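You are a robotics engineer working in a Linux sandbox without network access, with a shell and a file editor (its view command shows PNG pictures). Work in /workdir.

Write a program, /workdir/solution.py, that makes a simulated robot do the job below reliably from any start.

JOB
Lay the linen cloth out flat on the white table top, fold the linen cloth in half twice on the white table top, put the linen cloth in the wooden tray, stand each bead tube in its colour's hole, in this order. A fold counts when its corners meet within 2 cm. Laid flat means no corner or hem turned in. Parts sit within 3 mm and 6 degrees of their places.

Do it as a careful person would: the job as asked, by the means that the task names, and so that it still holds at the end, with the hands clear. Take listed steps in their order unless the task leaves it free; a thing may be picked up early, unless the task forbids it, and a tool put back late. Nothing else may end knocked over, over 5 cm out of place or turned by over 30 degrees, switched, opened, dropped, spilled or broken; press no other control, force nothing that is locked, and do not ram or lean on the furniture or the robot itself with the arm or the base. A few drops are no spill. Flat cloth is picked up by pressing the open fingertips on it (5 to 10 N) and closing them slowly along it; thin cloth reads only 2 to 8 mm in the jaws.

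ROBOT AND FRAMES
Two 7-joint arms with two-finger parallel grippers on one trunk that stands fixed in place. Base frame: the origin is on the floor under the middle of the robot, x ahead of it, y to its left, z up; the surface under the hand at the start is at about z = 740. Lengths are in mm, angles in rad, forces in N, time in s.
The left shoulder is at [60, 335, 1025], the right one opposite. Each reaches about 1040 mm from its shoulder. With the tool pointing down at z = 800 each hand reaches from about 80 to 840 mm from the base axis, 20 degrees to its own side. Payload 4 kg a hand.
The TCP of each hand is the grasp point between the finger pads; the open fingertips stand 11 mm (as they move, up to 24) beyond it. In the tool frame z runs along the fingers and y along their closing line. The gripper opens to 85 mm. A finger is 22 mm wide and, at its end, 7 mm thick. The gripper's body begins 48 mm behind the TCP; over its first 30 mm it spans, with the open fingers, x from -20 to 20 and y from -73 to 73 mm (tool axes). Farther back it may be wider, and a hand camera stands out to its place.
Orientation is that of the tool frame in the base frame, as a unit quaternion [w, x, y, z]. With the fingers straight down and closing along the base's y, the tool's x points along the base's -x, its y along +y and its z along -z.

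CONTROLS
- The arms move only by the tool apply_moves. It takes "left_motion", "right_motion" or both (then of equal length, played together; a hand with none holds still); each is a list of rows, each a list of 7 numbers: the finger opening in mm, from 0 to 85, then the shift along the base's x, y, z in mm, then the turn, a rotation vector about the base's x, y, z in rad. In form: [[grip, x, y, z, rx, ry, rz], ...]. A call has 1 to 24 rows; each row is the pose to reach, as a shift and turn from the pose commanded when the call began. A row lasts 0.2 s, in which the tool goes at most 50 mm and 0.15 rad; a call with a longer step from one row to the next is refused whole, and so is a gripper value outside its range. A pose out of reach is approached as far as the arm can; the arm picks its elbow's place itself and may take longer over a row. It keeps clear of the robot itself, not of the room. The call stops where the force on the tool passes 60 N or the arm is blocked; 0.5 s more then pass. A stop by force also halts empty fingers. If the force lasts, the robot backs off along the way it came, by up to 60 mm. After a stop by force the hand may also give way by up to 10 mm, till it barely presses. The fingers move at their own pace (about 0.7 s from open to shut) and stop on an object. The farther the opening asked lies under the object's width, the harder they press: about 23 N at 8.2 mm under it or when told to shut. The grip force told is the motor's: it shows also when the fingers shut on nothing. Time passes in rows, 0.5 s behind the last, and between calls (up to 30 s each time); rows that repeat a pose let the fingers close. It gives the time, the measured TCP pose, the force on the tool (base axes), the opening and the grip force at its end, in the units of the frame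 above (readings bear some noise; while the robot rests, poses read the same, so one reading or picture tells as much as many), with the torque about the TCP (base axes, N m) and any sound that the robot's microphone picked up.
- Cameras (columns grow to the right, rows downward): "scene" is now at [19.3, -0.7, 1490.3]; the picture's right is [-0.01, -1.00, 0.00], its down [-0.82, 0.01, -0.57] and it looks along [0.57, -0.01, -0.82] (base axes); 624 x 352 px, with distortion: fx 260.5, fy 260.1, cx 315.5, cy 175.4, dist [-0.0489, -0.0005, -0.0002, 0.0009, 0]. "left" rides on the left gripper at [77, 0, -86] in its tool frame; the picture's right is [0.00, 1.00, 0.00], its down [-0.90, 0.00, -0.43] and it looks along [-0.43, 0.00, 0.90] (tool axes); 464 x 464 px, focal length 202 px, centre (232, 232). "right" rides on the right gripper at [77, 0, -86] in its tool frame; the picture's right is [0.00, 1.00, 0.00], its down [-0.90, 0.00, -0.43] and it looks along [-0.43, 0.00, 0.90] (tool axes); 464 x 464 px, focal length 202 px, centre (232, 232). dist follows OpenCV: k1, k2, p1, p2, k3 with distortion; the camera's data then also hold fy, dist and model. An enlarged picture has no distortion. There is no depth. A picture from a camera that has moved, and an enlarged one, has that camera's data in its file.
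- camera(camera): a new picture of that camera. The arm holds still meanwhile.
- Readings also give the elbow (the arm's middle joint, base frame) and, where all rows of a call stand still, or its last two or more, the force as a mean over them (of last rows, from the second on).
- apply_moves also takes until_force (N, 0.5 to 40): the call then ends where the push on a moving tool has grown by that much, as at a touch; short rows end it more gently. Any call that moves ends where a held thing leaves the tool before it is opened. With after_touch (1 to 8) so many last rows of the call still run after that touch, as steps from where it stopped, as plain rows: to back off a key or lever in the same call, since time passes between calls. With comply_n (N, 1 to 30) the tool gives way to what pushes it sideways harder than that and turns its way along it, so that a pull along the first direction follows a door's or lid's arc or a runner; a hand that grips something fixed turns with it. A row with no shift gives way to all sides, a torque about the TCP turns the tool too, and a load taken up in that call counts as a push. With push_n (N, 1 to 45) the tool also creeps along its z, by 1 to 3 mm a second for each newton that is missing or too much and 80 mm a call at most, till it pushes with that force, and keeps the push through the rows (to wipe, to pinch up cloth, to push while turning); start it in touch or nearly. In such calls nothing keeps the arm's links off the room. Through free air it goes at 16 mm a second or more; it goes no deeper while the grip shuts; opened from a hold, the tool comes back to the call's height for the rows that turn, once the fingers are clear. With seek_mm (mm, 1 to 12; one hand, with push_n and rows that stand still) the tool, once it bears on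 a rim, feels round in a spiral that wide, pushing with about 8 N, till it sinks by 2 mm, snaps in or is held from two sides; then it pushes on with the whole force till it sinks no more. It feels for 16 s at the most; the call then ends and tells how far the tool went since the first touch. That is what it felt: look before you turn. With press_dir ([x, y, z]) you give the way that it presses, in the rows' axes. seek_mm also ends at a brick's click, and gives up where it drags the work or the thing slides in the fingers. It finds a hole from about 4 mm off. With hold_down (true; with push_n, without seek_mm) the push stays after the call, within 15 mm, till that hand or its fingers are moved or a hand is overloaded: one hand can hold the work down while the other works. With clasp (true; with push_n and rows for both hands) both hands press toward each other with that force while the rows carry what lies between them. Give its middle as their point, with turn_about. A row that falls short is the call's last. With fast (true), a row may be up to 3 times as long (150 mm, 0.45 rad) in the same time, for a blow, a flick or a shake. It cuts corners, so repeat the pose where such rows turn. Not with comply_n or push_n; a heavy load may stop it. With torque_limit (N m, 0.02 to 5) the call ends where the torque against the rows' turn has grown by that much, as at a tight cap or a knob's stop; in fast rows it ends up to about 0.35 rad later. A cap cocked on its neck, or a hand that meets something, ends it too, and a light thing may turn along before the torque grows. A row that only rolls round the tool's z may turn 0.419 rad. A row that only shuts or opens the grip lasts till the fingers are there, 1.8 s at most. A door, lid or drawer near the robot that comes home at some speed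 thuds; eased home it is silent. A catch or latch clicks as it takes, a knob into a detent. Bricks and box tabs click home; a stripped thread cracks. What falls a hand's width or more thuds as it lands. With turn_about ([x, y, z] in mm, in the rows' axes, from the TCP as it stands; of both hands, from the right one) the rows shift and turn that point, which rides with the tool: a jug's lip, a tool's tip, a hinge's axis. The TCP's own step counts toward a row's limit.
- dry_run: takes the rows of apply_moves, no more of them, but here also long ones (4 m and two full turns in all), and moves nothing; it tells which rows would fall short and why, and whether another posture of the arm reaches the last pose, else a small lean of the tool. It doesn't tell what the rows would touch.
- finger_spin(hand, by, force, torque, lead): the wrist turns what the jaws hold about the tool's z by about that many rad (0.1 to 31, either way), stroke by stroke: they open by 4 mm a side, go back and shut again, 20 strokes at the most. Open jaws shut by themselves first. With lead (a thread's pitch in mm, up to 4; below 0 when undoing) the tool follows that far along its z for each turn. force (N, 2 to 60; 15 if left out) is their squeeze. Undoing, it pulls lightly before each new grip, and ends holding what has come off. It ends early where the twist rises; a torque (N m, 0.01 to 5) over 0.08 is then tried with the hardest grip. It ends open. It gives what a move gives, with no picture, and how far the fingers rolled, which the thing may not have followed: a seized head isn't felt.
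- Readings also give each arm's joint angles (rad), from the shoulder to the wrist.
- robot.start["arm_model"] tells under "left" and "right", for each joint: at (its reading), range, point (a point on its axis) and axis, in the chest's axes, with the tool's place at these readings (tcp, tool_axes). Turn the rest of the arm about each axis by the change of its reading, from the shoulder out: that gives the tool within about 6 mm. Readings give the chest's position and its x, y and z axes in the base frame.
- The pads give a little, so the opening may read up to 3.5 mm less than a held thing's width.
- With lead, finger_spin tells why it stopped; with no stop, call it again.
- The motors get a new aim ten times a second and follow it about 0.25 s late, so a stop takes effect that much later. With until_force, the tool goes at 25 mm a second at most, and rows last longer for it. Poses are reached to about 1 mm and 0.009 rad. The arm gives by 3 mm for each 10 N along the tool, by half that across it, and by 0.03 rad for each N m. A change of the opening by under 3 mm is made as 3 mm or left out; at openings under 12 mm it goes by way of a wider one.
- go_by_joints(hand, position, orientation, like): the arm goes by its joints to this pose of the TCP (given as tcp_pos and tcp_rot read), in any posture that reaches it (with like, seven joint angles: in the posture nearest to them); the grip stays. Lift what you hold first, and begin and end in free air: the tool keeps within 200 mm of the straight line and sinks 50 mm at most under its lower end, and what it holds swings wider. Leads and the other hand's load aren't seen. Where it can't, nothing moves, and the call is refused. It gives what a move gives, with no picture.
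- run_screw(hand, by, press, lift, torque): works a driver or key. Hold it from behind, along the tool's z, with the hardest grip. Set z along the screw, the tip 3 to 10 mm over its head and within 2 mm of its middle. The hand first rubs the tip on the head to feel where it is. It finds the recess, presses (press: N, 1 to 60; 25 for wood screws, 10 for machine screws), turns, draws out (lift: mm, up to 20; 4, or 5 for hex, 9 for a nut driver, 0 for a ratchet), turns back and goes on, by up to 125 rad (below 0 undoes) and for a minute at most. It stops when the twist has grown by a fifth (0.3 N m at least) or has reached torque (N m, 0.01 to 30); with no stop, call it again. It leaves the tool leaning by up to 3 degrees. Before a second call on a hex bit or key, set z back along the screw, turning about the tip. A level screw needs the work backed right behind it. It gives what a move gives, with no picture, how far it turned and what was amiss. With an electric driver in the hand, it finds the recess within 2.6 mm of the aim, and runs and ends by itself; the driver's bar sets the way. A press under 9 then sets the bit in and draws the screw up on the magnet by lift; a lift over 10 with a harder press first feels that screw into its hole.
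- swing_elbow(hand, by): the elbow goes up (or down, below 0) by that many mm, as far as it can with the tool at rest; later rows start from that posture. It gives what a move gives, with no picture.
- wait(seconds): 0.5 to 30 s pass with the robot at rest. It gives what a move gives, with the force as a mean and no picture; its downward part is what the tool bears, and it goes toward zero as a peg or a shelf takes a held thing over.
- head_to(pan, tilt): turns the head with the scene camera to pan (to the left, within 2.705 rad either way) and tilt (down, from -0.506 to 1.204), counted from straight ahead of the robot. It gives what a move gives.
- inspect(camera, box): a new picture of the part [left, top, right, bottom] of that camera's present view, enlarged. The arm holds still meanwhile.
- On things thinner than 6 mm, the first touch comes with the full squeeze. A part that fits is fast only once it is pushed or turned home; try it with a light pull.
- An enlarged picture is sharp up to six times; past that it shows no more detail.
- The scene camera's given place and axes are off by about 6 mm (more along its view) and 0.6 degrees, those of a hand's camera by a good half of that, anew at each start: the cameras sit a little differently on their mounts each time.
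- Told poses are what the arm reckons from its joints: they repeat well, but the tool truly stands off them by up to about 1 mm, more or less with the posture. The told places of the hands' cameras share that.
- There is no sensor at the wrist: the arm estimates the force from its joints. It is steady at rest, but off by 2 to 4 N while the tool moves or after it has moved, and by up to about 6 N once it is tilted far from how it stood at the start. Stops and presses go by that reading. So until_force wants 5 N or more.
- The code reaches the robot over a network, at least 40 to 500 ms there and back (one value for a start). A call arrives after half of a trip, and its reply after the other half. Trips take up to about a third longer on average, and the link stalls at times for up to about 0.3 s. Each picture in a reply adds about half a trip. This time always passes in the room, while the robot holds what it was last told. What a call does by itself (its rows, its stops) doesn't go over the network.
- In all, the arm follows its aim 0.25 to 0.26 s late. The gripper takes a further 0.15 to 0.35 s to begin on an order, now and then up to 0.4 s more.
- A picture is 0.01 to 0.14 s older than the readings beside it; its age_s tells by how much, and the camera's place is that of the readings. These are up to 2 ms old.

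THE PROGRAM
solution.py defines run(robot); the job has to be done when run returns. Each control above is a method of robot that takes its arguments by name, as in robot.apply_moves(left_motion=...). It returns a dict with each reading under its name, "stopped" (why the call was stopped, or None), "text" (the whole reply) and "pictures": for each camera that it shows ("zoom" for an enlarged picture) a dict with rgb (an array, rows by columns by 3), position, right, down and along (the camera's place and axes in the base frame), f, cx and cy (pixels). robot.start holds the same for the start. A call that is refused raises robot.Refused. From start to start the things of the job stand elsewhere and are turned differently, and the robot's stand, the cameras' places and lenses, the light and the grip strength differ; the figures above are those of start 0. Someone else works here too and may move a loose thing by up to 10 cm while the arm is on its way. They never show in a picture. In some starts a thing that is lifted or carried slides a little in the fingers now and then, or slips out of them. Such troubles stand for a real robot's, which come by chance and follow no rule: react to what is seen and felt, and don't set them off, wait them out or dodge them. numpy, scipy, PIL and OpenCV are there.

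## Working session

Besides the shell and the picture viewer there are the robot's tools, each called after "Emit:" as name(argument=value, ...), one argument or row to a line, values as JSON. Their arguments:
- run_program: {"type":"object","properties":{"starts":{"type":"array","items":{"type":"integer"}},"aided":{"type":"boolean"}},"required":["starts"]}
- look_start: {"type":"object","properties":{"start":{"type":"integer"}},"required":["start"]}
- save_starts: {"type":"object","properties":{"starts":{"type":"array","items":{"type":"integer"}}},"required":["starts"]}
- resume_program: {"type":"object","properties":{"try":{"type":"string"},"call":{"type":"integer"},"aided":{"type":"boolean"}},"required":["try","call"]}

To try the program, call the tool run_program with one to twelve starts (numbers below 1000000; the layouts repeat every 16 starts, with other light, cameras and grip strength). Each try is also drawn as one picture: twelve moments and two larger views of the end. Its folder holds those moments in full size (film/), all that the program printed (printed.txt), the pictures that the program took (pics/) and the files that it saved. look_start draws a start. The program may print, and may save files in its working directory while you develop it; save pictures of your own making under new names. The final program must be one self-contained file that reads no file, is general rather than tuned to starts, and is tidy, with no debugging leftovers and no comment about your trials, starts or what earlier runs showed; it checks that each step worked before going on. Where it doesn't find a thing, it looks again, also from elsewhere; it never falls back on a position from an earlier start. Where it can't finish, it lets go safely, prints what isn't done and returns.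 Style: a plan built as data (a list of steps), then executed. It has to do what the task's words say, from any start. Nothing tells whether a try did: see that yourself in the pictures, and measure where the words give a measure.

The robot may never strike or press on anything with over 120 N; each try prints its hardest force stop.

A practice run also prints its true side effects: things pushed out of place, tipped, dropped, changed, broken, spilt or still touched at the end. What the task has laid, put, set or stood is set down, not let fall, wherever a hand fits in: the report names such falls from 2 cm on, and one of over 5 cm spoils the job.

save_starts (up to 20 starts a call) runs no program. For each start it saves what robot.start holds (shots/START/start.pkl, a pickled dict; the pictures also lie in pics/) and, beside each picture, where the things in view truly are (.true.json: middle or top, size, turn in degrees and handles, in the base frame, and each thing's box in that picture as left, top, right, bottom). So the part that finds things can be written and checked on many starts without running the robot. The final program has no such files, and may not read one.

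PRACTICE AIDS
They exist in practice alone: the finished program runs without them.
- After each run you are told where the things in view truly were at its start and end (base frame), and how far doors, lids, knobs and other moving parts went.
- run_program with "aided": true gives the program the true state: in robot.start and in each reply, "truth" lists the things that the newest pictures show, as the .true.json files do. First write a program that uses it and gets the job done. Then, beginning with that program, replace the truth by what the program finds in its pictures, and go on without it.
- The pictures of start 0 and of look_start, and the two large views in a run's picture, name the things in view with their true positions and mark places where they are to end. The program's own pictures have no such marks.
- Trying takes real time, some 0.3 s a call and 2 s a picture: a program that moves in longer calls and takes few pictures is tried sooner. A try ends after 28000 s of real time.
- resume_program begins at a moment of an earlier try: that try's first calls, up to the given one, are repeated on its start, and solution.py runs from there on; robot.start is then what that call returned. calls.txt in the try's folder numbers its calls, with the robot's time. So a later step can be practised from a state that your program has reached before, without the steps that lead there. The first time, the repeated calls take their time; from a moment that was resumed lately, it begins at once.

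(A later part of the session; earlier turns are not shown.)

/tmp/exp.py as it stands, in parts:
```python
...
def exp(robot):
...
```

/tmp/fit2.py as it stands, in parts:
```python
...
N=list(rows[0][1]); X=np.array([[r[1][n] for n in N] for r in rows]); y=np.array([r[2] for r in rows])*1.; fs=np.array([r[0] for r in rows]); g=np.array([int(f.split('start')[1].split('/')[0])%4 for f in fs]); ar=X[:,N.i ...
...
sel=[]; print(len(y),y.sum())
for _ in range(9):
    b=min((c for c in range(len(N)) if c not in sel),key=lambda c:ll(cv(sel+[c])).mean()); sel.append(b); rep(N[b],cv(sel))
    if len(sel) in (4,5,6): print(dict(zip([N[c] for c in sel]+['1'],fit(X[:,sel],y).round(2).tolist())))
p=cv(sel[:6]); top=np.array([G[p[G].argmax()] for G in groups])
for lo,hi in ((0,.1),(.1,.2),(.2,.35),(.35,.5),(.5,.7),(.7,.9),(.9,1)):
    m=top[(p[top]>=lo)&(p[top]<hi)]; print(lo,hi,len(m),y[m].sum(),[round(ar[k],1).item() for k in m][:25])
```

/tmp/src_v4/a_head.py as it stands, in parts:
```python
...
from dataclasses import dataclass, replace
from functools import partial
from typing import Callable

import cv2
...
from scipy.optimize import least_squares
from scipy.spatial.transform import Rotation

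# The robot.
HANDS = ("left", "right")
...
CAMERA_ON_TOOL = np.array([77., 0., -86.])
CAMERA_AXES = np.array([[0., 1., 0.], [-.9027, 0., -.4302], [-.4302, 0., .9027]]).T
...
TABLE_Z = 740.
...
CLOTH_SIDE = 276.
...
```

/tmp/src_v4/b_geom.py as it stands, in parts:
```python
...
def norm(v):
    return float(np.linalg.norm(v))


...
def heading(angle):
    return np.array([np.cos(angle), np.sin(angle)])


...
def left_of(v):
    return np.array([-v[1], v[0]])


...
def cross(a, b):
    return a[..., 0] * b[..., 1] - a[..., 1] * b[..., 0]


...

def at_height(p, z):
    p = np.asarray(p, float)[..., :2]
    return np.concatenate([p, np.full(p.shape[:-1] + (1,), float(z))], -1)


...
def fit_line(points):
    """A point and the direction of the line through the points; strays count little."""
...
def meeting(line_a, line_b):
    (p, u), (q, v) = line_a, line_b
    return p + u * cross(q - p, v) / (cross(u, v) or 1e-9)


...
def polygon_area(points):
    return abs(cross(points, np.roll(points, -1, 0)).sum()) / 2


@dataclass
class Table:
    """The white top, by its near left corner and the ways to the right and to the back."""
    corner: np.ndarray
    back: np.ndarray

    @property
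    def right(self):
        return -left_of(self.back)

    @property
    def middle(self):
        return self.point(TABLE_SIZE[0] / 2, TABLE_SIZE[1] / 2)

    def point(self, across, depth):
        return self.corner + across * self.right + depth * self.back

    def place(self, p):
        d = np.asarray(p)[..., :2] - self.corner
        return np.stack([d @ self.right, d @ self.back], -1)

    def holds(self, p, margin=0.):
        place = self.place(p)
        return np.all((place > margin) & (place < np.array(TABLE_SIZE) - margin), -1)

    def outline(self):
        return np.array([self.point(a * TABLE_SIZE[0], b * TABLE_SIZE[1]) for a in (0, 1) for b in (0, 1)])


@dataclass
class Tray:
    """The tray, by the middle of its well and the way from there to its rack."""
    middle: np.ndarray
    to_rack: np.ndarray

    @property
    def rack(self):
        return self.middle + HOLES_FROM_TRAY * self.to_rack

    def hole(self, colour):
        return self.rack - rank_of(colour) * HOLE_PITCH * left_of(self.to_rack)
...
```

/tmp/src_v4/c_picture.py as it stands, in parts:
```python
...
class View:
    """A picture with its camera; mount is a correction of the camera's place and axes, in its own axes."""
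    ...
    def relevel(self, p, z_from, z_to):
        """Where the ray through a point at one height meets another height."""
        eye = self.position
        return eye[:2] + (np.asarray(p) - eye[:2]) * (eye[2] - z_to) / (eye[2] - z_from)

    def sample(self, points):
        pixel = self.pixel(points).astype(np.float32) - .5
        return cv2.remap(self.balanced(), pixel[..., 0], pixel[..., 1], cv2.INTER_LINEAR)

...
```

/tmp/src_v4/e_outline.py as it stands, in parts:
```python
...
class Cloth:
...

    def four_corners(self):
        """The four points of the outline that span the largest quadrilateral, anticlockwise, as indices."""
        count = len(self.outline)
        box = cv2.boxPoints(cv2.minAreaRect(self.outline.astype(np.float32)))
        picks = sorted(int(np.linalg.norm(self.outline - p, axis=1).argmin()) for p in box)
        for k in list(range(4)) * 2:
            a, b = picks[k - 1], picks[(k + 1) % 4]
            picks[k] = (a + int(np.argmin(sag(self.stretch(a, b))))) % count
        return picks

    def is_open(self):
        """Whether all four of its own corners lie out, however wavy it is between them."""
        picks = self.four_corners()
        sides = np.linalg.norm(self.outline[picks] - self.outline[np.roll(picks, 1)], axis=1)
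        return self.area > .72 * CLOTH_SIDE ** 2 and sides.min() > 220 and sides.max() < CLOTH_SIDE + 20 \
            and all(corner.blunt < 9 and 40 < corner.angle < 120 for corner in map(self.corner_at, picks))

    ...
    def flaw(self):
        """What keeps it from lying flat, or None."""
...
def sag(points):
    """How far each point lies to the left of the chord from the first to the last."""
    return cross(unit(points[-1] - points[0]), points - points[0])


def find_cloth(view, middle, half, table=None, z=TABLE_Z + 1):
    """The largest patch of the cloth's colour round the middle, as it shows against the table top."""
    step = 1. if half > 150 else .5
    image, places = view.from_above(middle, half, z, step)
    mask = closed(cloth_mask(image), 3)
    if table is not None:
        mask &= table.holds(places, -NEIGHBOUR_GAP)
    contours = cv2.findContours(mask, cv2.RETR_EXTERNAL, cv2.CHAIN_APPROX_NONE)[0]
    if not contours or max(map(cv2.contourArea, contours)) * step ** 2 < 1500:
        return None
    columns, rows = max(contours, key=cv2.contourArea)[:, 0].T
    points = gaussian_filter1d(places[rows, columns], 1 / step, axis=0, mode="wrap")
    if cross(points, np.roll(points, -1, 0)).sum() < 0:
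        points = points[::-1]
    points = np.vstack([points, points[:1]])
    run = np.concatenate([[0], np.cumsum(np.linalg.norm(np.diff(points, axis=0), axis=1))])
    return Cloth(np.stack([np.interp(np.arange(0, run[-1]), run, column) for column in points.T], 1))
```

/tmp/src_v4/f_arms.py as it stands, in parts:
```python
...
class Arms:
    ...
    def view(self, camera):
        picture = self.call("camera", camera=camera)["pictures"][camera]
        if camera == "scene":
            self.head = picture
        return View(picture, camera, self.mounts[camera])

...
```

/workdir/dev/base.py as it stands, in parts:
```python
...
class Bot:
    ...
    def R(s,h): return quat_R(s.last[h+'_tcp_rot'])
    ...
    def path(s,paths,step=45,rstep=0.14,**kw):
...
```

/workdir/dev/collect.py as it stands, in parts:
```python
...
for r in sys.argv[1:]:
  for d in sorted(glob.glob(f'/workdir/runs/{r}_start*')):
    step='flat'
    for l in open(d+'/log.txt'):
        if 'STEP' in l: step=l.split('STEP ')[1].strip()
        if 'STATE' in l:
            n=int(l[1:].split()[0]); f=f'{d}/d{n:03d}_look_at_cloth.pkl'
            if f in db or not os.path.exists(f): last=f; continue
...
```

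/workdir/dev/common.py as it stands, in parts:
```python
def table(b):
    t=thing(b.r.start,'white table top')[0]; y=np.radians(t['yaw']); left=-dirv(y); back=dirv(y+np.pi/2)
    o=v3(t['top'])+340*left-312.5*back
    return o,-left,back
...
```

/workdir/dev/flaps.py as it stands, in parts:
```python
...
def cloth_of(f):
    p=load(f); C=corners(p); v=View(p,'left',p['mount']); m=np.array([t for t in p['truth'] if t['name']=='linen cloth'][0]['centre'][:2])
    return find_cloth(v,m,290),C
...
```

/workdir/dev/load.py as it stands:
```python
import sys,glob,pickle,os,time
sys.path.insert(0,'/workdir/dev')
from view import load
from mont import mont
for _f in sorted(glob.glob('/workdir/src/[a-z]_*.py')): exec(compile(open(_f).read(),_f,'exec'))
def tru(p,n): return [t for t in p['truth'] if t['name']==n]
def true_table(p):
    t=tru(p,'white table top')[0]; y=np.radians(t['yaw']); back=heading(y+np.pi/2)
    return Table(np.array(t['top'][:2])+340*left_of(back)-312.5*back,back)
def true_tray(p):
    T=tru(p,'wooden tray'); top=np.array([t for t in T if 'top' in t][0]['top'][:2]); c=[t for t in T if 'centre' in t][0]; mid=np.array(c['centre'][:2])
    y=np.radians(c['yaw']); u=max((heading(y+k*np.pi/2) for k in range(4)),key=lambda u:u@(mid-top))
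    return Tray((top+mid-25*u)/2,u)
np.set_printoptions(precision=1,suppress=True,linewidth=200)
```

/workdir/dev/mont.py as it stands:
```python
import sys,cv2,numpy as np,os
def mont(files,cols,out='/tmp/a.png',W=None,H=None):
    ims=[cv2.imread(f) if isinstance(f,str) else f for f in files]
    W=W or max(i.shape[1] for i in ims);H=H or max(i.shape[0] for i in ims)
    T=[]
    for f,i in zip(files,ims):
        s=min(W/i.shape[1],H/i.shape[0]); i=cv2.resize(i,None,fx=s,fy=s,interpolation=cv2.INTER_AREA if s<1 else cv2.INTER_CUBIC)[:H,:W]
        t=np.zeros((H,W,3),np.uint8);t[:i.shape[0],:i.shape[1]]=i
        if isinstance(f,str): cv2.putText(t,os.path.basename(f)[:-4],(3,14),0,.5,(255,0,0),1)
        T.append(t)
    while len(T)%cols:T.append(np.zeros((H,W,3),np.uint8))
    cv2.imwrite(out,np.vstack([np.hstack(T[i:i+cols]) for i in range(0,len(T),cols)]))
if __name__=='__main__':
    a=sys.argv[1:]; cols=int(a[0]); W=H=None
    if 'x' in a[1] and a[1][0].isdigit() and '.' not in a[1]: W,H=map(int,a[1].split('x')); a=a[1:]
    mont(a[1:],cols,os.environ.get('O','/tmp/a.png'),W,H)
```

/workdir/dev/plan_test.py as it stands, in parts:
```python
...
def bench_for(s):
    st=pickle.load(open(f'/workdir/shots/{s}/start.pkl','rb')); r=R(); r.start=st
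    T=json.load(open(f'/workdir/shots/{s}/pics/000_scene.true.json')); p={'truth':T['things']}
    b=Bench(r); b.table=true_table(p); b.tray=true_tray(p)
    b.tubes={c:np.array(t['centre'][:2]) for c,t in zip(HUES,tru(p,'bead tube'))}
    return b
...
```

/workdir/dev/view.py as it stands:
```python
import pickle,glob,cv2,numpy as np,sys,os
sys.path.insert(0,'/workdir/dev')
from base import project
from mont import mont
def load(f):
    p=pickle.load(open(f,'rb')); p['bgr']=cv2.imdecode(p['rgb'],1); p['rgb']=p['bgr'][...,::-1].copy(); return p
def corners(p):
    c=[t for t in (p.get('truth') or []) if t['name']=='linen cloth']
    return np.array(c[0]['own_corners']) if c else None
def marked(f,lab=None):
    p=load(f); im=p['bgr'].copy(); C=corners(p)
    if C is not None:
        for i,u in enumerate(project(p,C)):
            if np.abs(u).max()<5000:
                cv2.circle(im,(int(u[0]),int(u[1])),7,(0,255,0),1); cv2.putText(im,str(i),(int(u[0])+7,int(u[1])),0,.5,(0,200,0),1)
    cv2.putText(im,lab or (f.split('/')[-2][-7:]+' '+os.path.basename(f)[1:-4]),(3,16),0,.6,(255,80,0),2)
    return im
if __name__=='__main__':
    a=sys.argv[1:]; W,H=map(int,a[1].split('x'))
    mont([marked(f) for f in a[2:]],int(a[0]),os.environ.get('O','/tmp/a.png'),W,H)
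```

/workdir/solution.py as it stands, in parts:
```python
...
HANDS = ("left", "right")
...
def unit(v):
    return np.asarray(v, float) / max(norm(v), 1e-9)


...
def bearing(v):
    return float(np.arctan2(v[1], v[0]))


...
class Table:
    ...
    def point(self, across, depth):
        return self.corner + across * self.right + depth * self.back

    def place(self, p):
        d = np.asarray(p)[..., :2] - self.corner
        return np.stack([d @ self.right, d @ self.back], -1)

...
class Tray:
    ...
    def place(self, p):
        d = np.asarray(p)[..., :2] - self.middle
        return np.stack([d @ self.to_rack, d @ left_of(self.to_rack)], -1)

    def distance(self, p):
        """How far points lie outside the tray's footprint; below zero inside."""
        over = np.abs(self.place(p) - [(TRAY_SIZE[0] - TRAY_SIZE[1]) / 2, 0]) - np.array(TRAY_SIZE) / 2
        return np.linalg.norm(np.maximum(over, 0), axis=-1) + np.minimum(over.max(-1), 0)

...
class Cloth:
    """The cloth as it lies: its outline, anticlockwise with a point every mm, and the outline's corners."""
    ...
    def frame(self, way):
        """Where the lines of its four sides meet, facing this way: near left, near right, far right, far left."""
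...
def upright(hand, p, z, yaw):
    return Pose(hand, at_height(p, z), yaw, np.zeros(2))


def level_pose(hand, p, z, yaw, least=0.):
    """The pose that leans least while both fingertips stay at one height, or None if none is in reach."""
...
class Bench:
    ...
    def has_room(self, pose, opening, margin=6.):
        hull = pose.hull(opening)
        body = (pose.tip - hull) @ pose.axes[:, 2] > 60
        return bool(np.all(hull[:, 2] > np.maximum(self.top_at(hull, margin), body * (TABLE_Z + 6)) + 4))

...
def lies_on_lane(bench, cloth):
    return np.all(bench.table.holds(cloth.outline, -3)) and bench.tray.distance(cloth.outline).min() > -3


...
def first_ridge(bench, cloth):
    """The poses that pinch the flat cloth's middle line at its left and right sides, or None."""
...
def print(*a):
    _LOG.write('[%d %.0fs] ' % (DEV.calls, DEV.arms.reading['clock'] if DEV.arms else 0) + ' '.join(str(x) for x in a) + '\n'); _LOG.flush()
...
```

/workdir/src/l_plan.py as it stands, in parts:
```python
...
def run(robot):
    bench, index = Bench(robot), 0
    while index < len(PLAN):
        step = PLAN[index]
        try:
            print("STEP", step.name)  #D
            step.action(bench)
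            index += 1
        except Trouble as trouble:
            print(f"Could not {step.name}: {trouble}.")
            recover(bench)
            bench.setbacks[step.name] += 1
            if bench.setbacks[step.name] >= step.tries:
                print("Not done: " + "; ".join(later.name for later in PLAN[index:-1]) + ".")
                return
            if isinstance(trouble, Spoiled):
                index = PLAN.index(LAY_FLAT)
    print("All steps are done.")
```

```bash
cd /workdir; sed -n '/^def sides/,$p' runs/050_start19/solution.py | head -60; echo; sed -n '/^def exp/,$p' runs/051_start19/solution.py | head -40;  sed -n '/^def exp/,$p' runs/045_start19/solution.py | head -30; python3 - <<'E'
import sys; sys.path.insert(0,'/workdir/dev')
from plan_test import *
import flaps
c,C=flaps.cloth_of('/workdir/runs/044_start17/d254_look_at_cloth.pkl'); c=Cloth(c.outline); b=bench_for(1); b.tubes={}
print(b.table.place(c.outline).min(0),b.table.place(c.outline).max(0),b.tray.distance(c.outline).min(),lies_on_lane(b,c),first_ridge(b,c), b.table.place(c.frame(b.table.back)))
for d in range(0,400,40): print(d,min([a for a in range(0,680,2) if b.tray.distance(b.table.point(a,d))<0]+[999]),end='; ')
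E
```

```text
def exp(robot):
    k=variant(); b=quick(robot); b.look_over(); c=look_at_cloth(b)
    if k==0:
        two_stage(32.); globals()['tolerance']=lambda *a:99
        attempt(fold_in_half_again,b); peek(b,true_corners()[:,:2].mean(0),'right',lean=.5)
    else:
        C=true_corners()[:,:2]; m=C.mean(0); out=unit(C[1]-m)
        iron(b,m-20*out,C[1]-75*out,C[1]+5*out); b.arms.view('scene'); print(rel(b))
        b.arms.park('left')
        C=true_corners()[:,:2]; P=upright('right',C[1]-14*out,TABLE_Z,outward('right',C[1])); a=b.arms
        a.travel(skim(P,6),opening=1,height=800); a.rows({'right':[[1,0,0,0,0,0,0]]*20},push_n=10,press_dir=DOWN); a.rise(['right'],50)
        look_at_cloth(b)
def exp(robot):
    k=variant(); b=quick(robot); b.look_over(); c=look_at_cloth(b)
    if k<2:
        set_ridge((40.,50.)[k]); b.setbacks['first ridge']=9; globals()['tolerance']=lambda *a:99
        attempt(fold_in_half,b); peek(b,b.table.point(b.lane()+138,170),'right')
    else:
        C=true_corners()[:,:2]; m=C.mean(0); out=unit(C[1]-m)
        peek(b,C[1],'right',lean=.8,r=55); b.arms.park()
        iron(b,m-20*out,C[1]-75*out,C[1]+5*out); print(rel(b))
        look_at_cloth(b); b.arms.park('left'); peek(b,C[1],'right',lean=.8,r=55)
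[23.  49.5] [296.  326.1] 29.44859298596272 True None [[ 23.1  49.2]
 [289.5  51.7]
 [292.4 325.5]
 [ 25.6 320.5]]
0 368; 40 356; 80 344; 120 334; 160 322; 200 402; 240 999; 280 999; 320 999; 360 999; 
```

```bash
cd /workdir; grep -n -A32 "^def two_stage" runs/050_start19/solution.py; grep -n -A6 "^def set_ridge" runs/050_start19/solution.py;  grep -n -A25 "^def exp" runs/051_start19/solution.py | tail -30; python3 - <<'E'
import sys; sys.path.insert(0,'/workdir/dev')
from plan_test import *
import flaps
c,C=flaps.cloth_of('/workdir/runs/044_start17/d254_look_at_cloth.pkl'); c=Cloth(c.outline); b=bench_for(1); b.tubes={}
corners=c.frame(b.table.back); ends = (corners[0] + corners[3]) / 2, (corners[1] + corners[2]) / 2
for hand, end, other in zip(HANDS, ends, ends[::-1]):
    inward = unit(other - end); p=end+18*inward
    for yaw in (bearing(inward),bearing(inward)+np.pi):
        P=level_pose(hand,p,740,yaw); print(hand,p,P and (P.twist,P.lean,b.has_room(P,62)),upright(hand,p,740,yaw).reach,upright(hand,p,810,yaw).reach)
print(b.table)
E
```

```text
1893:def two_stage(first):
1894-    plain=pinch
1895-    def p2(b,poses,opening,force):
1896-        a=b.arms; hands=[p.hand for p in poses]
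1897-        a.move(*[[hover(p) for p in poses]]*2,[skim(p) for p in poses],opening=first)
1898-        grips=[first]*4+list(np.arange(first-8,11,-8))+[12]
1899-        a.rows({h:[[g,0,0,0,0,0,0] for g in grips] for h in hands},push_n=force,press_dir=DOWN)
1900-        a.rows({h:[[12,0,0,8,0,0,0],[12,0,0,12,0,0,0]] for h in hands})
1901-        a.close_view('right',around(poses[1].tip,745,70))
1902-        a.move(*[[skim(p) for p in poses]]*4,opening=opening)
1903-        grips=[opening]*4+list(np.arange(opening-10,11,-10))+[0,0]
1904-        a.rows({h:[[g,0,0,0,0,0,0] for g in grips] for h in hands},push_n=force,press_dir=DOWN)
1905-        a.rise(hands); b.cloth=None; print('pinched',[a.gap(h) for h in hands]); return True
1906-    globals()['pinch']=p2
1907-def exp(robot):
1908-    k=variant(); b=quick(robot); b.look_over(); c=look_at_cloth(b)
1909-    if k==0:
1910-        two_stage(32.); globals()['tolerance']=lambda *a:99
1911-        attempt(fold_in_half_again,b); peek(b,true_corners()[:,:2].mean(0),'right',lean=.5)
1912-    else:
1913-        C=true_corners()[:,:2]; m=C.mean(0); out=unit(C[1]-m)
1914-        iron(b,m-20*out,C[1]-75*out,C[1]+5*out); b.arms.view('scene'); print(rel(b))
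1915-        b.arms.park('left')
1916-        C=true_corners()[:,:2]; P=upright('right',C[1]-14*out,TABLE_Z,outward('right',C[1])); a=b.arms
1917-        a.travel(skim(P,6),opening=1,height=800); a.rows({'right':[[1,0,0,0,0,0,0]]*20},push_n=10,press_dir=DOWN); a.rise(['right'],50)
1918-        look_at_cloth(b)
1882:def set_ridge(g):
1883-    G=globals(); G['RIDGE_OPENING']=g; G['HANG']=(CLOTH_SIDE-g)/2; G['EDGE_LAY']=((-50, HANG - 45), (10, 55), (80, 35), (150+(62-g)/2, 16))
1884-def iron(b,pin,start,end,hand='right',force=3,opening=1):
1885-    a=b.arms; o=other_hand(hand); way=unit(end-start)
1886-    P=upright(o,pin,TABLE_Z,outward(o,pin)).within(700); Q=pinch_options(b,hand,start,bearing(way)+np.pi/2,0,1.5)[0][1]
1887-    P,Q=apart([P,Q],10)
1888-    a.move(*a.way_to([hover(P),hover(Q)],820.),[skim(P,3.),skim(Q,3.)],opening=opening)
1907:def exp(robot):
1908-    k=variant(); b=quick(robot); b.look_over(); c=look_at_cloth(b)
1909-    if k==0:
1910-        two_stage(32.); globals()['tolerance']=lambda *a:99
1911-        attempt(fold_in_half_again,b); peek(b,true_corners()[:,:2].mean(0),'right',lean=.5)
1912-    else:
1913-        C=true_corners()[:,:2]; m=C.mean(0); out=unit(C[1]-m)
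1914-        iron(b,m-20*out,C[1]-75*out,C[1]+5*out); b.arms.view('scene'); print(rel(b))
1915-        b.arms.park('left')
1916-        C=true_corners()[:,:2]; P=upright('right',C[1]-14*out,TABLE_Z,outward('right',C[1])); a=b.arms
1917-        a.travel(skim(P,6),opening=1,height=800); a.rows({'right':[[1,0,0,0,0,0,0]]*20},push_n=10,press_dir=DOWN); a.rise(['right'],50)
1918-        look_at_cloth(b)
left [544.6 320.7] (-1.5274766304794938, array([ 0., -0.]), True) 487.2645960659801 499.1160051324168
left [544.6 320.7] (1.6141160231102996, array([ 0., -0.]), False) 487.2645960659801 499.1160051324168
right [547.8  90.1] (0.8677793963823497, array([-0.,  0.]), True) 648.8337846706945 657.7805714142803
right [547.8  90.1] (-2.2738132572074434, array([-0.,  0.]), True) 648.8337846706945 657.7805714142803
Table(corner=array([359.5, 363. ]), back=array([1., 0.]))
```

```bash
cd /workdir; python3 - <<'E'
s=open('/tmp/fit2.py').read()
s=s.replace("          old=0)","""          old=0)
        pk=c.four_corners(); Q=c.outline[pk]; n=len(c.outline)
        def side(k,way):
            m=int(np.linalg.norm(Q-k.point,axis=1).argmin()); return norm(Q[(m+way)%4]-k.point)
        o1,o2=side(a,-1),side(b,1); P['oth']=(np.clip(266-o1,0,40)+np.clip(266-o2,0,40))/20; P['othmax']=np.clip(266-min(o1,o2),0,40)/20
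        P['sh']=np.clip(266-L,0,40)/20; P['four']=1.*(np.linalg.norm(Q-a.point,axis=1).min()<6)+1.*(np.linalg.norm(Q-b.point,axis=1).min()<6)
        P['obt']=(np.clip(a.angle-92,0,30)+np.clip(b.angle-92,0,30))/15
        P['wide']=sum(np.clip(np.degrees(np.arccos(unit(c.outline[(k.index-70)%n]-k.point)@unit(c.outline[(k.index+70)%n]-k.point)))-92,0,30) for k in (a,b))/15
        if c.area<.74*276**2: continue""")
s=s.replace("for _ in range(9)","for _ in range(7)").replace("in (4,5,6)","in (2,3,4,5)").replace("sel[:6]","sel[:4]").replace("[round(ar[k],1).item() for k in m][:25]","")
s+="""
for tag,p in (('new',p),('all',1/(1+np.exp(-(X[:,[N.index(n) for n in ('lp','run2','over','straight')]]@[1.23,1.15,-2.93,2.19]+.28))))):
  bad=np.array([max(r[3],r[4])>12 for r in rows]); B=[0,.1,.3,.5,.6,.7,.8,.9,.95,1]
  print(tag,B); print(np.histogram(p[y>0],B)[0]); print(np.histogram(p[bad],B)[0])
"""
open('/tmp/fit3.py','w').write(s)
E
python3 /tmp/fit3.py 2>&1 | sed 's/np.float64//g'
```

```text
[-0.78  2.25  1.9  -0.91 -0.56  1.65]
1574 601.0
lp 0.3008 ['0/0/0', '0/0/0', '17/18/19', '166/174/175']
run 0.2381 ['0/0/0', '0/0/0', '16/18/19', '165/174/175']
{'lp': 1.69, 'run': -4.06, '1': 2.7}
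off 0.2294 ['0/0/0', '0/0/0', '17/18/19', '166/174/175']
{'lp': 1.54, 'run': -4.45, 'off': 1.63, '1': -1.37}
obt 0.2248 ['0/0/0', '0/0/0', '17/18/19', '167/174/175']
{'lp': 0.97, 'run': -4.07, 'off': 1.53, 'obt': -0.86, '1': -1.06}
straight 0.2212 ['0/0/0', '0/0/0', '16/18/19', '165/174/175']
{'lp': 0.89, 'run': -3.18, 'off': 1.34, 'obt': -0.84, 'straight': 1.43, '1': -1.12}
full 0.2185 ['0/0/0', '0/0/0', '16/18/19', '164/174/175']
ends 0.2166 ['0/0/0', '0/0/0', '16/18/19', '165/174/175']
0 0.1 0 0.0
0.1 0.2 0 0.0
0.2 0.35 1 0.0
0.35 0.5 0 0.0
0.5 0.7 4 4.0
0.7 0.9 58 55.0
0.9 1 131 125.0
new [0, 0.1, 0.3, 0.5, 0.6, 0.7, 0.8, 0.9, 0.95, 1]
[  7  19  14  16  31  50 193 240  31]
[739  77  23   6  12  15  35  10   0]
all [0, 0.1, 0.3, 0.5, 0.6, 0.7, 0.8, 0.9, 0.95, 1]
[  7  27  50  38  68  65  80 101 165]
[666 142  50  25  10   6  10   3   5]
```

```bash
cd /workdir; cp -r src /tmp/src_v5; python3 - <<'E'
import re
p='/workdir/src/e_outline.py'; s=open(p).read()
a=s.index('@dataclass\nclass Corner'); b=s.index('    def four_corners')
s=s[:a]+'''@dataclass
class Corner:
    """A convex corner of the cloth's outline."""
    index: int          # of its point on the outline
    point: np.ndarray
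    inward: np.ndarray
    angle: float        # between its edges, in degrees
    blunt: float        # how far beyond it its edges would meet
    chance: float       # that it is one of the cloth's own four corners and not a fold


class Cloth:
    """The cloth as it lies: its outline, anticlockwise with a point every mm, and the outline's corners."""

    def __init__(self, outline, view):
        self.outline, self.view = outline, view
        self.area = polygon_area(outline)
        self.share = self.area / CLOTH_SIDE ** 2
        self.middle = (outline.mean(0) + np.array(cv2.minAreaRect(outline.astype(np.float32))[0])) / 2
        before, after = outline - np.roll(outline, 10, 0), np.roll(outline, -10, 0) - outline
        bend = np.arctan2(cross(before, after), (before * after).sum(1))
        sharpest = (bend > .45) & (bend >= maximum_filter1d(bend, 25, mode="wrap"))
        self.corners = [self.corner_at(index) for index in np.flatnonzero(sharpest)]

    def depth_of(self, p):
        """How far a point lies inside the outline; below zero outside."""
        return cv2.pointPolygonTest(self.outline.astype(np.float32), (float(p[0]), float(p[1])), True)

    def stretch(self, start, end):
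        """The points of the outline from one index on to another."""
        return self.outline[(start + np.arange((end - start) % len(self.outline) + 1)) % len(self.outline)]

    def sheen(self, edge):
        """How much paler the cloth is along this piece of its outline than farther in, as where it is rolled over."""
        inside = edge[:, None] + np.array([[1.5], [3], [8]]) * left_of(unit(edge[-1] - edge[0]))
        red, green, _ = np.median(self.view.sample(at_height(inside, TABLE_Z + 1)), 0).T
        paleness = green / np.maximum(red, .01)
        return float(np.clip(paleness[:2].max() - paleness[2], -.1, .2))

    def corner_at(self, index):
        point, lines, legs = self.outline[index], [], []
        edges = [self.outline[(index + way * np.arange(300)) % len(self.outline)] for way in (-1, 1)]
        for edge in edges:
            leg = next((k for k in range(12, 296, 3) if np.abs(sag(edge[4:4 + k])).max() > 1.5 + .02 * k), 296)
            lines.append(fit_line(edge[4:4 + min(leg - 2, 36)]))
            legs.append(leg + 2)
        angle, blunt = angle_between(lines[0][1], lines[1][1]), min(norm(meeting(*lines) - point), 40)
        inward = unit(lines[0][1] + lines[1][1] + .05 * left_of(lines[1][1]))
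        if angle < 55:
            inward = unit(edges[0][55] + edges[1][55] - 2 * point)
        square = np.exp(-((angle - 88) / 17) ** 2 - (max(blunt - 3, 0) / 4) ** 2) * min(min(legs) / 45, 1)
        at_tip, near_tip = (angle_between(edges[0][k] - point, edges[1][k] - point) for k in (3, 6))
        rolled = max(self.sheen(edges[0][25:2:-1]), self.sheen(edges[1][3:26]))
        odds = 1.65 + 1.9 * square + norm(point - self.middle) / 45 - abs(near_tip - 90) / 26 - at_tip / 36 - 9 * rolled
        return Corner(index, point, inward, angle, blunt, float(expit(odds)))

    def hem_chance(self, first, second):
        """The chance that the outline from one corner on to another is one hem."""
        edge, length = self.stretch(first.index, second.index), norm(second.point - first.point)
        if cross(edge, np.roll(edge, -1, 0)).sum() > self.area:
            return 0.
        straight = np.exp(-((length - CLOTH_SIDE + 6) / 10) ** 2 - (np.abs(sag(edge)).max() / 15) ** 2)
        right_run = np.exp(-((len(edge) - CLOTH_SIDE) / 20) ** 2)
        too_long = np.clip((length - CLOTH_SIDE - 4) / 15, 0, 3)
        return float(expit(.3 + 1.2 * np.log(first.chance * second.chance) + 2.2 * straight + 1.15 * right_run - 2.9 * too_long))

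'''+s[b:]
s=s.replace("for column in points.T], 1))","for column in points.T], 1), view)")
open(p,'w').write(s)
p='/workdir/src/b_geom.py'; s=open(p).read()
s=s.replace('''def at_height(''','''def angle_between(u, v):
    """In degrees."""
    return float(np.degrees(np.arccos(np.clip(unit(u) @ unit(v), -1, 1))))


def at_height(''')
open(p,'w').write(s)
p='/workdir/src/a_head.py'; s=open(p).read()
s=s.replace("from scipy.spatial.transform import Rotation\n","from scipy.spatial.transform import Rotation\nfrom scipy.special import expit\n").replace("from functools import partial\n","from functools import partial\nfrom itertools import permutations\n")
open(p,'w').write(s)
E
cat > /tmp/t6.py <<'E'
import sys,pickle; sys.path.insert(0,'/workdir/dev'); from flaps import *
db=pickle.load(open('/tmp/db.pkl','rb')); R=[]
for f,q in db.items():
    if 'flat' not in q['step'] or polygon_area(q['outline'])<.72*276**2: continue
    p=load(f); v=View(p,'left',p['mount']); c=Cloth(q['outline'],v); C=np.array([v.relevel(x[:2],x[2],741) for x in q['C']])
    pk=c.four_corners(); K=[c.corner_at(i) for i in pk]; e=max(min(norm(k.point-x) for k in K) for x in C)
    H=[c.hem_chance(K[i-1],K[i]) for i in range(4)]; run=[len(c.stretch(pk[i-1],pk[i])) for i in range(4)]; L=[norm(K[i].point-K[i-1].point) for i in range(4)]
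    D=sorted([norm(C[0]-C[2]),norm(C[1]-C[3])])
    R.append((e,c.share,min(k.chance for k in K),min(H),min(run),min(L),max(k.angle for k in K),max(k.blunt for k in K),c.is_open(),c.flaw() is None,D[0],D[1],f[14:32]))
pickle.dump(R,open('/tmp/open.pkl','wb'))
for r in sorted(R):
    if r[0]>6.5 and (r[2]>.15 and r[5]>215) or r[0]<=6.5 and (r[2]<.5 or r[4]<245): print('e%3d sh%.2f ch%.2f H%.2f run%d L%d ang%d bl%.1f open%d flat%d D%d %d %s'%r)
print(sum(r[0]<=6.5 for r in R),len(R))
E
python3 /tmp/t6.py
```

```text
e  2 sh0.96 ch0.32 H0.71 run265 L262 ang105 bl2.1 open1 flat1 D382 382 043_start10/d130_l
e  2 sh0.95 ch0.21 H0.43 run264 L258 ang102 bl4.0 open1 flat1 D371 385 044_start26/d244_l
e  2 sh0.82 ch0.79 H0.46 run238 L221 ang92 bl3.9 open1 flat0 D337 365 042_start9/d136_lo
e  2 sh0.92 ch0.25 H0.24 run253 L242 ang99 bl4.9 open1 flat0 D356 383 042_start11/d076_l
e  2 sh0.86 ch0.80 H0.56 run243 L221 ang96 bl3.4 open1 flat0 D335 370 042_start7/d062_lo
e  2 sh0.77 ch0.92 H0.56 run221 L201 ang87 bl2.3 open0 flat0 D345 346 044_start16/d238_l
e  2 sh0.91 ch0.80 H0.55 run242 L233 ang94 bl5.4 open1 flat0 D349 390 044_start16/d092_l
e  2 sh0.85 ch0.87 H0.53 run236 L227 ang90 bl2.0 open1 flat0 D339 389 042_start7/d148_lo
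e  2 sh0.93 ch0.24 H0.28 run254 L241 ang122 bl2.1 open0 flat0 D362 373 043_start10/d080_l
e  2 sh0.82 ch0.47 H0.21 run236 L224 ang105 bl3.1 open1 flat0 D340 370 042_start6/d168_lo
e  2 sh0.93 ch0.13 H0.25 run261 L257 ang118 bl1.9 open1 flat0 D373 374 043_start10/d097_l
e  2 sh0.92 ch0.84 H0.56 run243 L234 ang93 bl5.2 open1 flat0 D352 390 044_start16/d085_l
e  2 sh0.96 ch0.11 H0.25 run262 L258 ang114 bl2.0 open1 flat0 D379 380 043_start10/d114_l
e  2 sh0.91 ch0.42 H0.53 run246 L235 ang95 bl5.6 open1 flat0 D343 385 044_start16/d109_l
e  3 sh0.83 ch0.67 H0.43 run244 L232 ang92 bl4.5 open1 flat0 D353 369 042_start6/d082_lo
e  3 sh0.80 ch0.80 H0.51 run239 L215 ang93 bl4.3 open0 flat0 D345 362 042_start9/d102_lo
e  3 sh0.79 ch0.86 H0.50 run234 L216 ang88 bl2.4 open0 flat0 D336 363 042_start9/d085_lo
e  3 sh0.87 ch0.45 H0.49 run259 L253 ang91 bl5.2 open1 flat0 D368 375 044_start30/d106_l
e  3 sh0.78 ch0.86 H0.52 run219 L212 ang100 bl1.8 open0 flat0 D346 352 044_start17/d189_l
e  3 sh0.85 ch0.22 H0.19 run255 L233 ang91 bl5.6 open1 flat0 D330 379 043_start2/d094_lo
e  3 sh0.76 ch0.57 H0.38 run234 L204 ang94 bl6.8 open0 flat0 D334 363 042_start3/d060_lo
e  3 sh0.83 ch0.74 H0.48 run233 L210 ang97 bl5.0 open0 flat0 D337 380 042_start6/d064_lo
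e  3 sh0.87 ch0.33 H0.30 run236 L223 ang104 bl6.1 open1 flat0 D326 375 044_start16/d065_l
e  4 sh0.89 ch0.66 H0.45 run236 L222 ang98 bl6.0 open1 flat0 D334 384 044_start16/d075_l
e  4 sh0.84 ch0.29 H0.14 run239 L229 ang82 bl5.4 open1 flat0 D332 372 042_start3/d111_lo
e  4 sh0.82 ch0.85 H0.49 run232 L221 ang98 bl3.6 open1 flat0 D330 379 042_start0/d086_lo
e  4 sh0.84 ch0.85 H0.49 run229 L222 ang115 bl4.1 open1 flat0 D341 378 042_start0/d131_lo
e  4 sh0.91 ch0.24 H0.22 run252 L247 ang93 bl4.3 open1 flat0 D369 373 043_start2/d129_lo
e  4 sh0.84 ch0.08 H0.06 run229 L215 ang109 bl8.6 open0 flat0 D322 381 042_start4/d112_lo
e  4 sh0.77 ch0.69 H0.41 run209 L185 ang99 bl2.3 open0 flat0 D337 346 044_start30/d075_l
e  4 sh0.84 ch0.07 H0.05 run236 L228 ang120 bl4.6 open0 flat0 D353 362 042_start4/d163_lo
e  4 sh0.82 ch0.14 H0.14 run240 L228 ang110 bl3.9 open1 flat0 D332 365 042_start4/d095_lo
e  5 sh0.73 ch0.57 H0.31 run230 L206 ang88 bl5.9 open0 flat0 D335 339 044_start30/d089_l
e  6 sh0.81 ch0.04 H0.04 run255 L202 ang91 bl6.6 open0 flat0 D313 386 042_start7/d079_lo
e  6 sh0.94 ch0.94 H0.94 run269 L265 ang93 bl2.9 open1 flat1 D381 390 040_start0/d071_lo
e  6 sh0.91 ch0.91 H0.85 run265 L261 ang96 bl3.1 open1 flat0 D375 387 040_start0/d051_lo
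e  7 sh0.90 ch0.79 H0.85 run268 L260 ang94 bl3.3 open1 flat0 D370 388 040_start0/d058_lo
e  7 sh0.94 ch0.76 H0.58 run254 L250 ang90 bl3.3 open1 flat0 D367 389 040_start10/d066_l
e  7 sh0.93 ch0.53 H0.39 run253 L248 ang120 bl4.4 open0 flat0 D351 386 044_start18/d211_l
e  8 sh0.83 ch0.32 H0.31 run255 L245 ang94 bl4.9 open1 flat0 D353 373 040_start0/d041_lo
e  9 sh0.96 ch0.24 H0.56 run266 L261 ang92 bl5.7 open1 flat0 D374 388 044_start24/d118_l
e 10 sh0.95 ch0.85 H0.57 run253 L250 ang105 bl3.7 open1 flat0 D349 385 044_start18/d262_l
e 10 sh0.93 ch0.52 H0.49 run256 L252 ang118 bl4.1 open1 flat0 D349 386 044_start18/d228_l
e 10 sh0.94 ch0.42 H0.42 run256 L253 ang116 bl3.4 open1 flat0 D351 388 044_start18/d244_l
e 10 sh0.89 ch0.39 H0.46 run258 L254 ang129 bl2.5 open0 flat0 D353 371 042_start4/d077_lo
e 11 sh0.87 ch0.41 H0.37 run252 L243 ang101 bl4.2 open1 flat0 D341 374 042_start2/d109_lo
e 11 sh0.88 ch0.78 H0.57 run254 L247 ang106 bl4.1 open1 flat0 D347 369 042_start10/d184_l
e 11 sh0.87 ch0.38 H0.35 run253 L244 ang103 bl4.7 open1 flat0 D341 374 042_start2/d099_lo
e 12 sh0.94 ch0.16 H0.03 run246 L240 ang107 bl5.1 open1 flat0 D349 379 044_start22/d158_l
e 12 sh0.80 ch0.36 H0.24 run237 L220 ang113 bl6.5 open1 flat0 D317 355 042_start2/d126_lo
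e 12 sh0.91 ch0.22 H0.16 run231 L224 ang96 bl5.2 open1 flat0 D346 377 044_start22/d143_l
e 14 sh0.78 ch0.18 H0.17 run251 L242 ang95 bl7.4 open1 flat0 D343 346 042_start10/d150_l
e 15 sh0.84 ch0.38 H0.30 run247 L241 ang89 bl3.8 open1 flat0 D357 363 044_start29/d085_l
e 17 sh0.85 ch0.25 H0.19 run243 L234 ang102 bl2.8 open1 flat0 D356 366 044_start21/d062_l
e 18 sh0.89 ch0.44 H0.30 run246 L238 ang96 bl2.8 open1 flat0 D362 379 044_start21/d091_l
e 18 sh0.89 ch0.43 H0.33 run244 L237 ang96 bl3.0 open1 flat0 D361 378 044_start21/d078_l
e 21 sh0.86 ch0.90 H0.57 run247 L242 ang92 bl1.6 open1 flat0 D343 359 040_start6/d055_lo
e 21 sh0.86 ch0.93 H0.58 run246 L242 ang93 bl2.0 open1 flat0 D345 358 040_start6/d071_lo
e 21 sh0.83 ch0.89 H0.56 run246 L239 ang91 bl2.5 open1 flat0 D338 361 040_start6/d039_lo
e 21 sh0.88 ch0.71 H0.50 run238 L234 ang93 bl4.2 open1 flat0 D334 382 044_start18/d132_l
e 21 sh0.92 ch0.81 H0.54 run250 L246 ang92 bl2.9 open1 flat0 D353 385 044_start18/d145_l
e 21 sh0.82 ch0.40 H0.29 run241 L234 ang93 bl5.6 open1 flat0 D337 361 040_start4/d036_lo
e 23 sh0.89 ch0.96 H0.57 run243 L240 ang93 bl3.3 open1 flat0 D343 379 040_start4/d081_lo
e 23 sh0.88 ch0.91 H0.56 run244 L241 ang92 bl4.2 open1 flat0 D342 373 040_start4/d052_lo
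e 23 sh0.88 ch0.88 H0.56 run243 L240 ang93 bl4.5 open1 flat0 D343 372 040_start4/d068_lo
e 23 sh0.92 ch0.73 H0.50 run249 L245 ang91 bl2.7 open1 flat0 D351 387 044_start18/d158_l
e 23 sh0.80 ch0.19 H0.06 run222 L216 ang111 bl3.7 open0 flat0 D321 330 042_start5/d135_lo
e 24 sh0.75 ch0.80 H0.47 run232 L229 ang92 bl2.2 open1 flat0 D328 346 042_start2/d144_lo
e 25 sh0.89 ch0.26 H0.20 run233 L224 ang119 bl4.7 open1 flat0 D325 369 042_start10/d083_l
e 26 sh0.85 ch0.42 H0.27 run219 L215 ang100 bl3.2 open0 flat0 D343 345 044_start22/d109_l
e 26 sh0.87 ch0.26 H0.15 run244 L241 ang139 bl4.9 open0 flat0 D321 371 042_start10/d131_l
e 26 sh0.91 ch0.16 H0.03 run235 L231 ang137 bl2.6 open0 flat0 D328 363 042_start10/d114_l
e 28 sh0.82 ch0.64 H0.55 run232 L229 ang91 bl2.6 open1 flat0 D334 356 040_start10/d053_l
e 34 sh0.91 ch0.73 H0.47 run233 L228 ang95 bl3.0 open1 flat0 D311 389 044_start20/d183_l
e 34 sh0.87 ch0.91 H0.52 run230 L222 ang93 bl2.6 open1 flat0 D334 368 044_start28/d131_l
e 35 sh0.94 ch0.36 H0.28 run239 L234 ang117 bl2.8 open1 flat0 D320 392 044_start20/d196_l
e 35 sh0.76 ch0.57 H0.35 run232 L224 ang94 bl2.9 open1 flat0 D301 337 043_start9/d154_lo
e 35 sh0.89 ch0.68 H0.45 run235 L228 ang96 bl2.5 open1 flat0 D308 387 044_start20/d170_l
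e 35 sh0.87 ch0.33 H0.22 run231 L224 ang118 bl5.0 open1 flat0 D304 391 044_start20/d222_l
e 36 sh0.91 ch0.37 H0.29 run238 L233 ang125 bl2.8 open0 flat0 D312 394 044_start20/d235_l
e 36 sh0.93 ch0.45 H0.34 run238 L234 ang119 bl2.9 open1 flat0 D314 392 044_start20/d209_l
e 37 sh0.86 ch0.92 H0.54 run234 L230 ang92 bl2.0 open1 flat0 D332 372 043_start9/d136_lo
e 37 sh0.86 ch0.92 H0.54 run234 L230 ang92 bl2.3 open1 flat0 D328 375 043_start9/d120_lo
e 38 sh0.93 ch0.27 H0.21 run234 L231 ang124 bl3.7 open0 flat0 D320 386 044_start20/d252_l
e 38 sh0.84 ch0.55 H0.38 run228 L219 ang99 bl3.0 open0 flat0 D329 367 044_start17/d079_l
e 39 sh0.87 ch0.85 H0.52 run230 L224 ang96 bl2.3 open1 flat0 D334 372 044_start28/d147_l
e 39 sh0.80 ch0.32 H0.22 run228 L225 ang97 bl7.8 open0 flat0 D287 372 044_start21/d254_l
e 41 sh0.93 ch0.17 H0.10 run230 L225 ang123 bl4.9 open0 flat0 D306 384 044_start22/d092_l
100 200
```

```bash
cd /workdir; cat > /tmp/t7.py <<'E'
import sys,pickle,glob,re; sys.path.insert(0,'/workdir/dev'); from flaps import *
from mont import mont
ims=[]
for d in sorted(sum((glob.glob(f'/workdir/runs/{r}_start*') for r in sys.argv[1:]),[])):
    L=open(d+'/log.txt').read().split('\n'); tent=False
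    for l in L:
        if 'tent' in l: tent=True
        if 'Could not' in l: tent=False
        if 'frame' in l and tent:
            tent=False; n=int(l[1:].split()[0]); p=load(f'{d}/d{n:03d}_look_at_cloth.pkl'); v=View(p,'left',p['mount']); C=corners(p)
            m=np.array([t for t in p['truth'] if t['name']=='linen cloth'][0]['centre'][:2]); c=find_cloth(v,m,200); w=unit(C[:,:2].mean(0)-m)
            if c.share<.36: half=110; w=heading(np.radians(cv2.minAreaRect(c.outline.astype(np.float32))[2]))
            else: half=160
            t=np.arange(-110,110,.75); u=np.arange(-half,half,.75); P=m+t[:,None,None]*w+u[None,:,None]*left_of(w)
            im=np.clip(v.sample(at_height(P,741))[...,::-1]*255*1.3,0,255).astype(np.uint8).copy()
            for i,x in enumerate(C):
                q=v.relevel(x[:2],x[2],741)-m; px=(int((q@left_of(w)+half)/.75),int((q@w+110)/.75)); cv2.circle(im,px,2,(0,200,0),-1)
            cv2.putText(im,d[-11:]+' '+l[l.index('{'):].replace("'",''),(2,12),0,.42,(255,0,0),1); ims.append(im)
mont(ims,4,'/tmp/a.png',427,294)
E
python3 /tmp/t7.py 044 045 046 048 049 050
```

```text
(no output)
```

View /tmp/a.png

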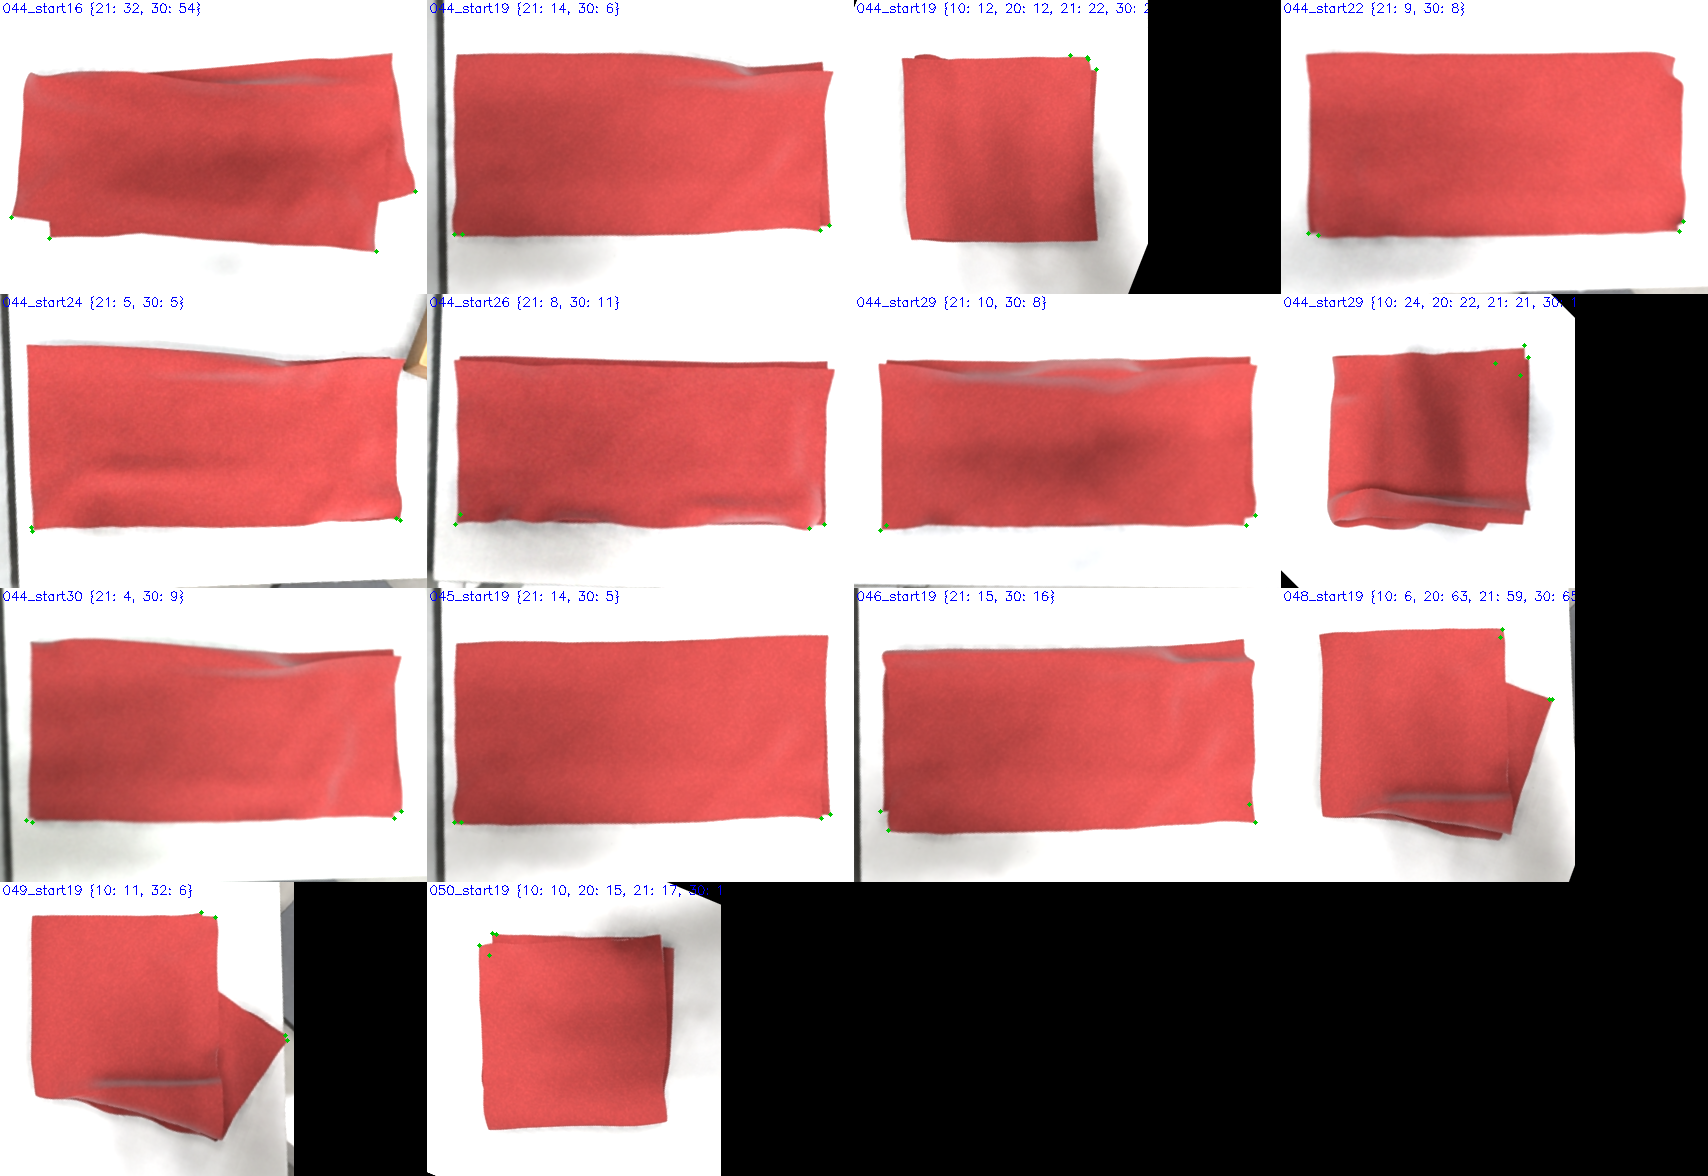

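```bash
cd /workdir; ls runs/044_start30/*skirts* runs/050_start19/*skirts* runs/045_start19/*skirts* runs/044_start17/*skirts* | tr '\n' ' '; python3 - <<'E'
import sys,glob; sys.path.insert(0,'/workdir/dev'); from flaps import *
from scipy.spatial.transform import Rotation as R
for f in sorted(glob.glob('/workdir/runs/044_start30/*skirts*')+glob.glob('/workdir/runs/045_start19/*skirts*')+glob.glob('/workdir/runs/050_start19/*skirts*')):
    p=load(f); h=p['camera']; rd=p['read']; ax=R.from_quat(np.roll(rd[h+'_tcp_rot'],-1)).as_matrix(); C=corners(p)
    d=(C-(rd[h+'_tcp_pos']+ax@CAMERA_ON_TOOL))@(ax@CAMERA_AXES); print(f[14:],h,np.round(232+202*d[:,:2]/d[:,2:]).astype(int).tolist())
E
ls runs/044_start30/pics | tail -30 | tr '\n' ' '; python3 dev/view.py 2 900x330 runs/044_start30/d*skirts.pkl runs/050_start19/*skirts*
```

```text
runs/044_start17/d116_skirts.pkl runs/044_start17/d117_skirts.pkl runs/044_start17/d180_skirts.pkl runs/044_start17/d181_skirts.pkl runs/044_start30/d144_skirts.pkl runs/044_start30/d145_skirts.pkl runs/044_start30/d159_skirts.pkl runs/044_start30/d189_skirts.pkl runs/044_start30/d209_skirts.pkl runs/044_start30/d229_skirts.pkl runs/045_start19/d012_skirts.pkl runs/045_start19/d013_skirts.pkl runs/050_start19/d016_skirts.pkl 044_start30/d144_skirts.pkl left [[-45, -511], [133, 254], [325, 254], [474, -389]]
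044_start30/d145_skirts.pkl right [[328, 253], [512, -498], [-29, -464], [136, 244]]
044_start30/d159_skirts.pkl right [[340, 272], [135, 284], [134, 283], [333, 277]]
044_start30/d189_skirts.pkl right [[340, 270], [140, 284], [139, 284], [330, 280]]
044_start30/d209_skirts.pkl right [[342, 277], [138, 284], [137, 285], [330, 286]]
044_start30/d229_skirts.pkl right [[336, 273], [137, 280], [136, 281], [327, 280]]
045_start19/d012_skirts.pkl left [[340, 252], [560, -492], [-64, -431], [125, 247]]
045_start19/d013_skirts.pkl right [[-66, -460], [116, 246], [343, 245], [511, -435]]
050_start19/d016_skirts.pkl right [[134, 281], [316, 284], [327, 280], [136, 280]]
207_zoom.json 207_zoom.png 209_zoom.json 209_zoom.png 218_zoom.json 218_zoom.png 220_zoom.json 220_zoom.png 227_zoom.json 227_zoom.png 240_zoom.json 240_zoom.png 242_zoom.json 242_zoom.png 248_zoom.json 248_zoom.png 261_zoom.json 261_zoom.png 264_zoom.json 264_zoom.png 270_zoom.json 270_zoom.png 283_zoom.json 283_zoom.png 285_zoom.json 285_zoom.png 294_zoom.json 294_zoom.png 296_zoom.json 296_zoom.png 
```

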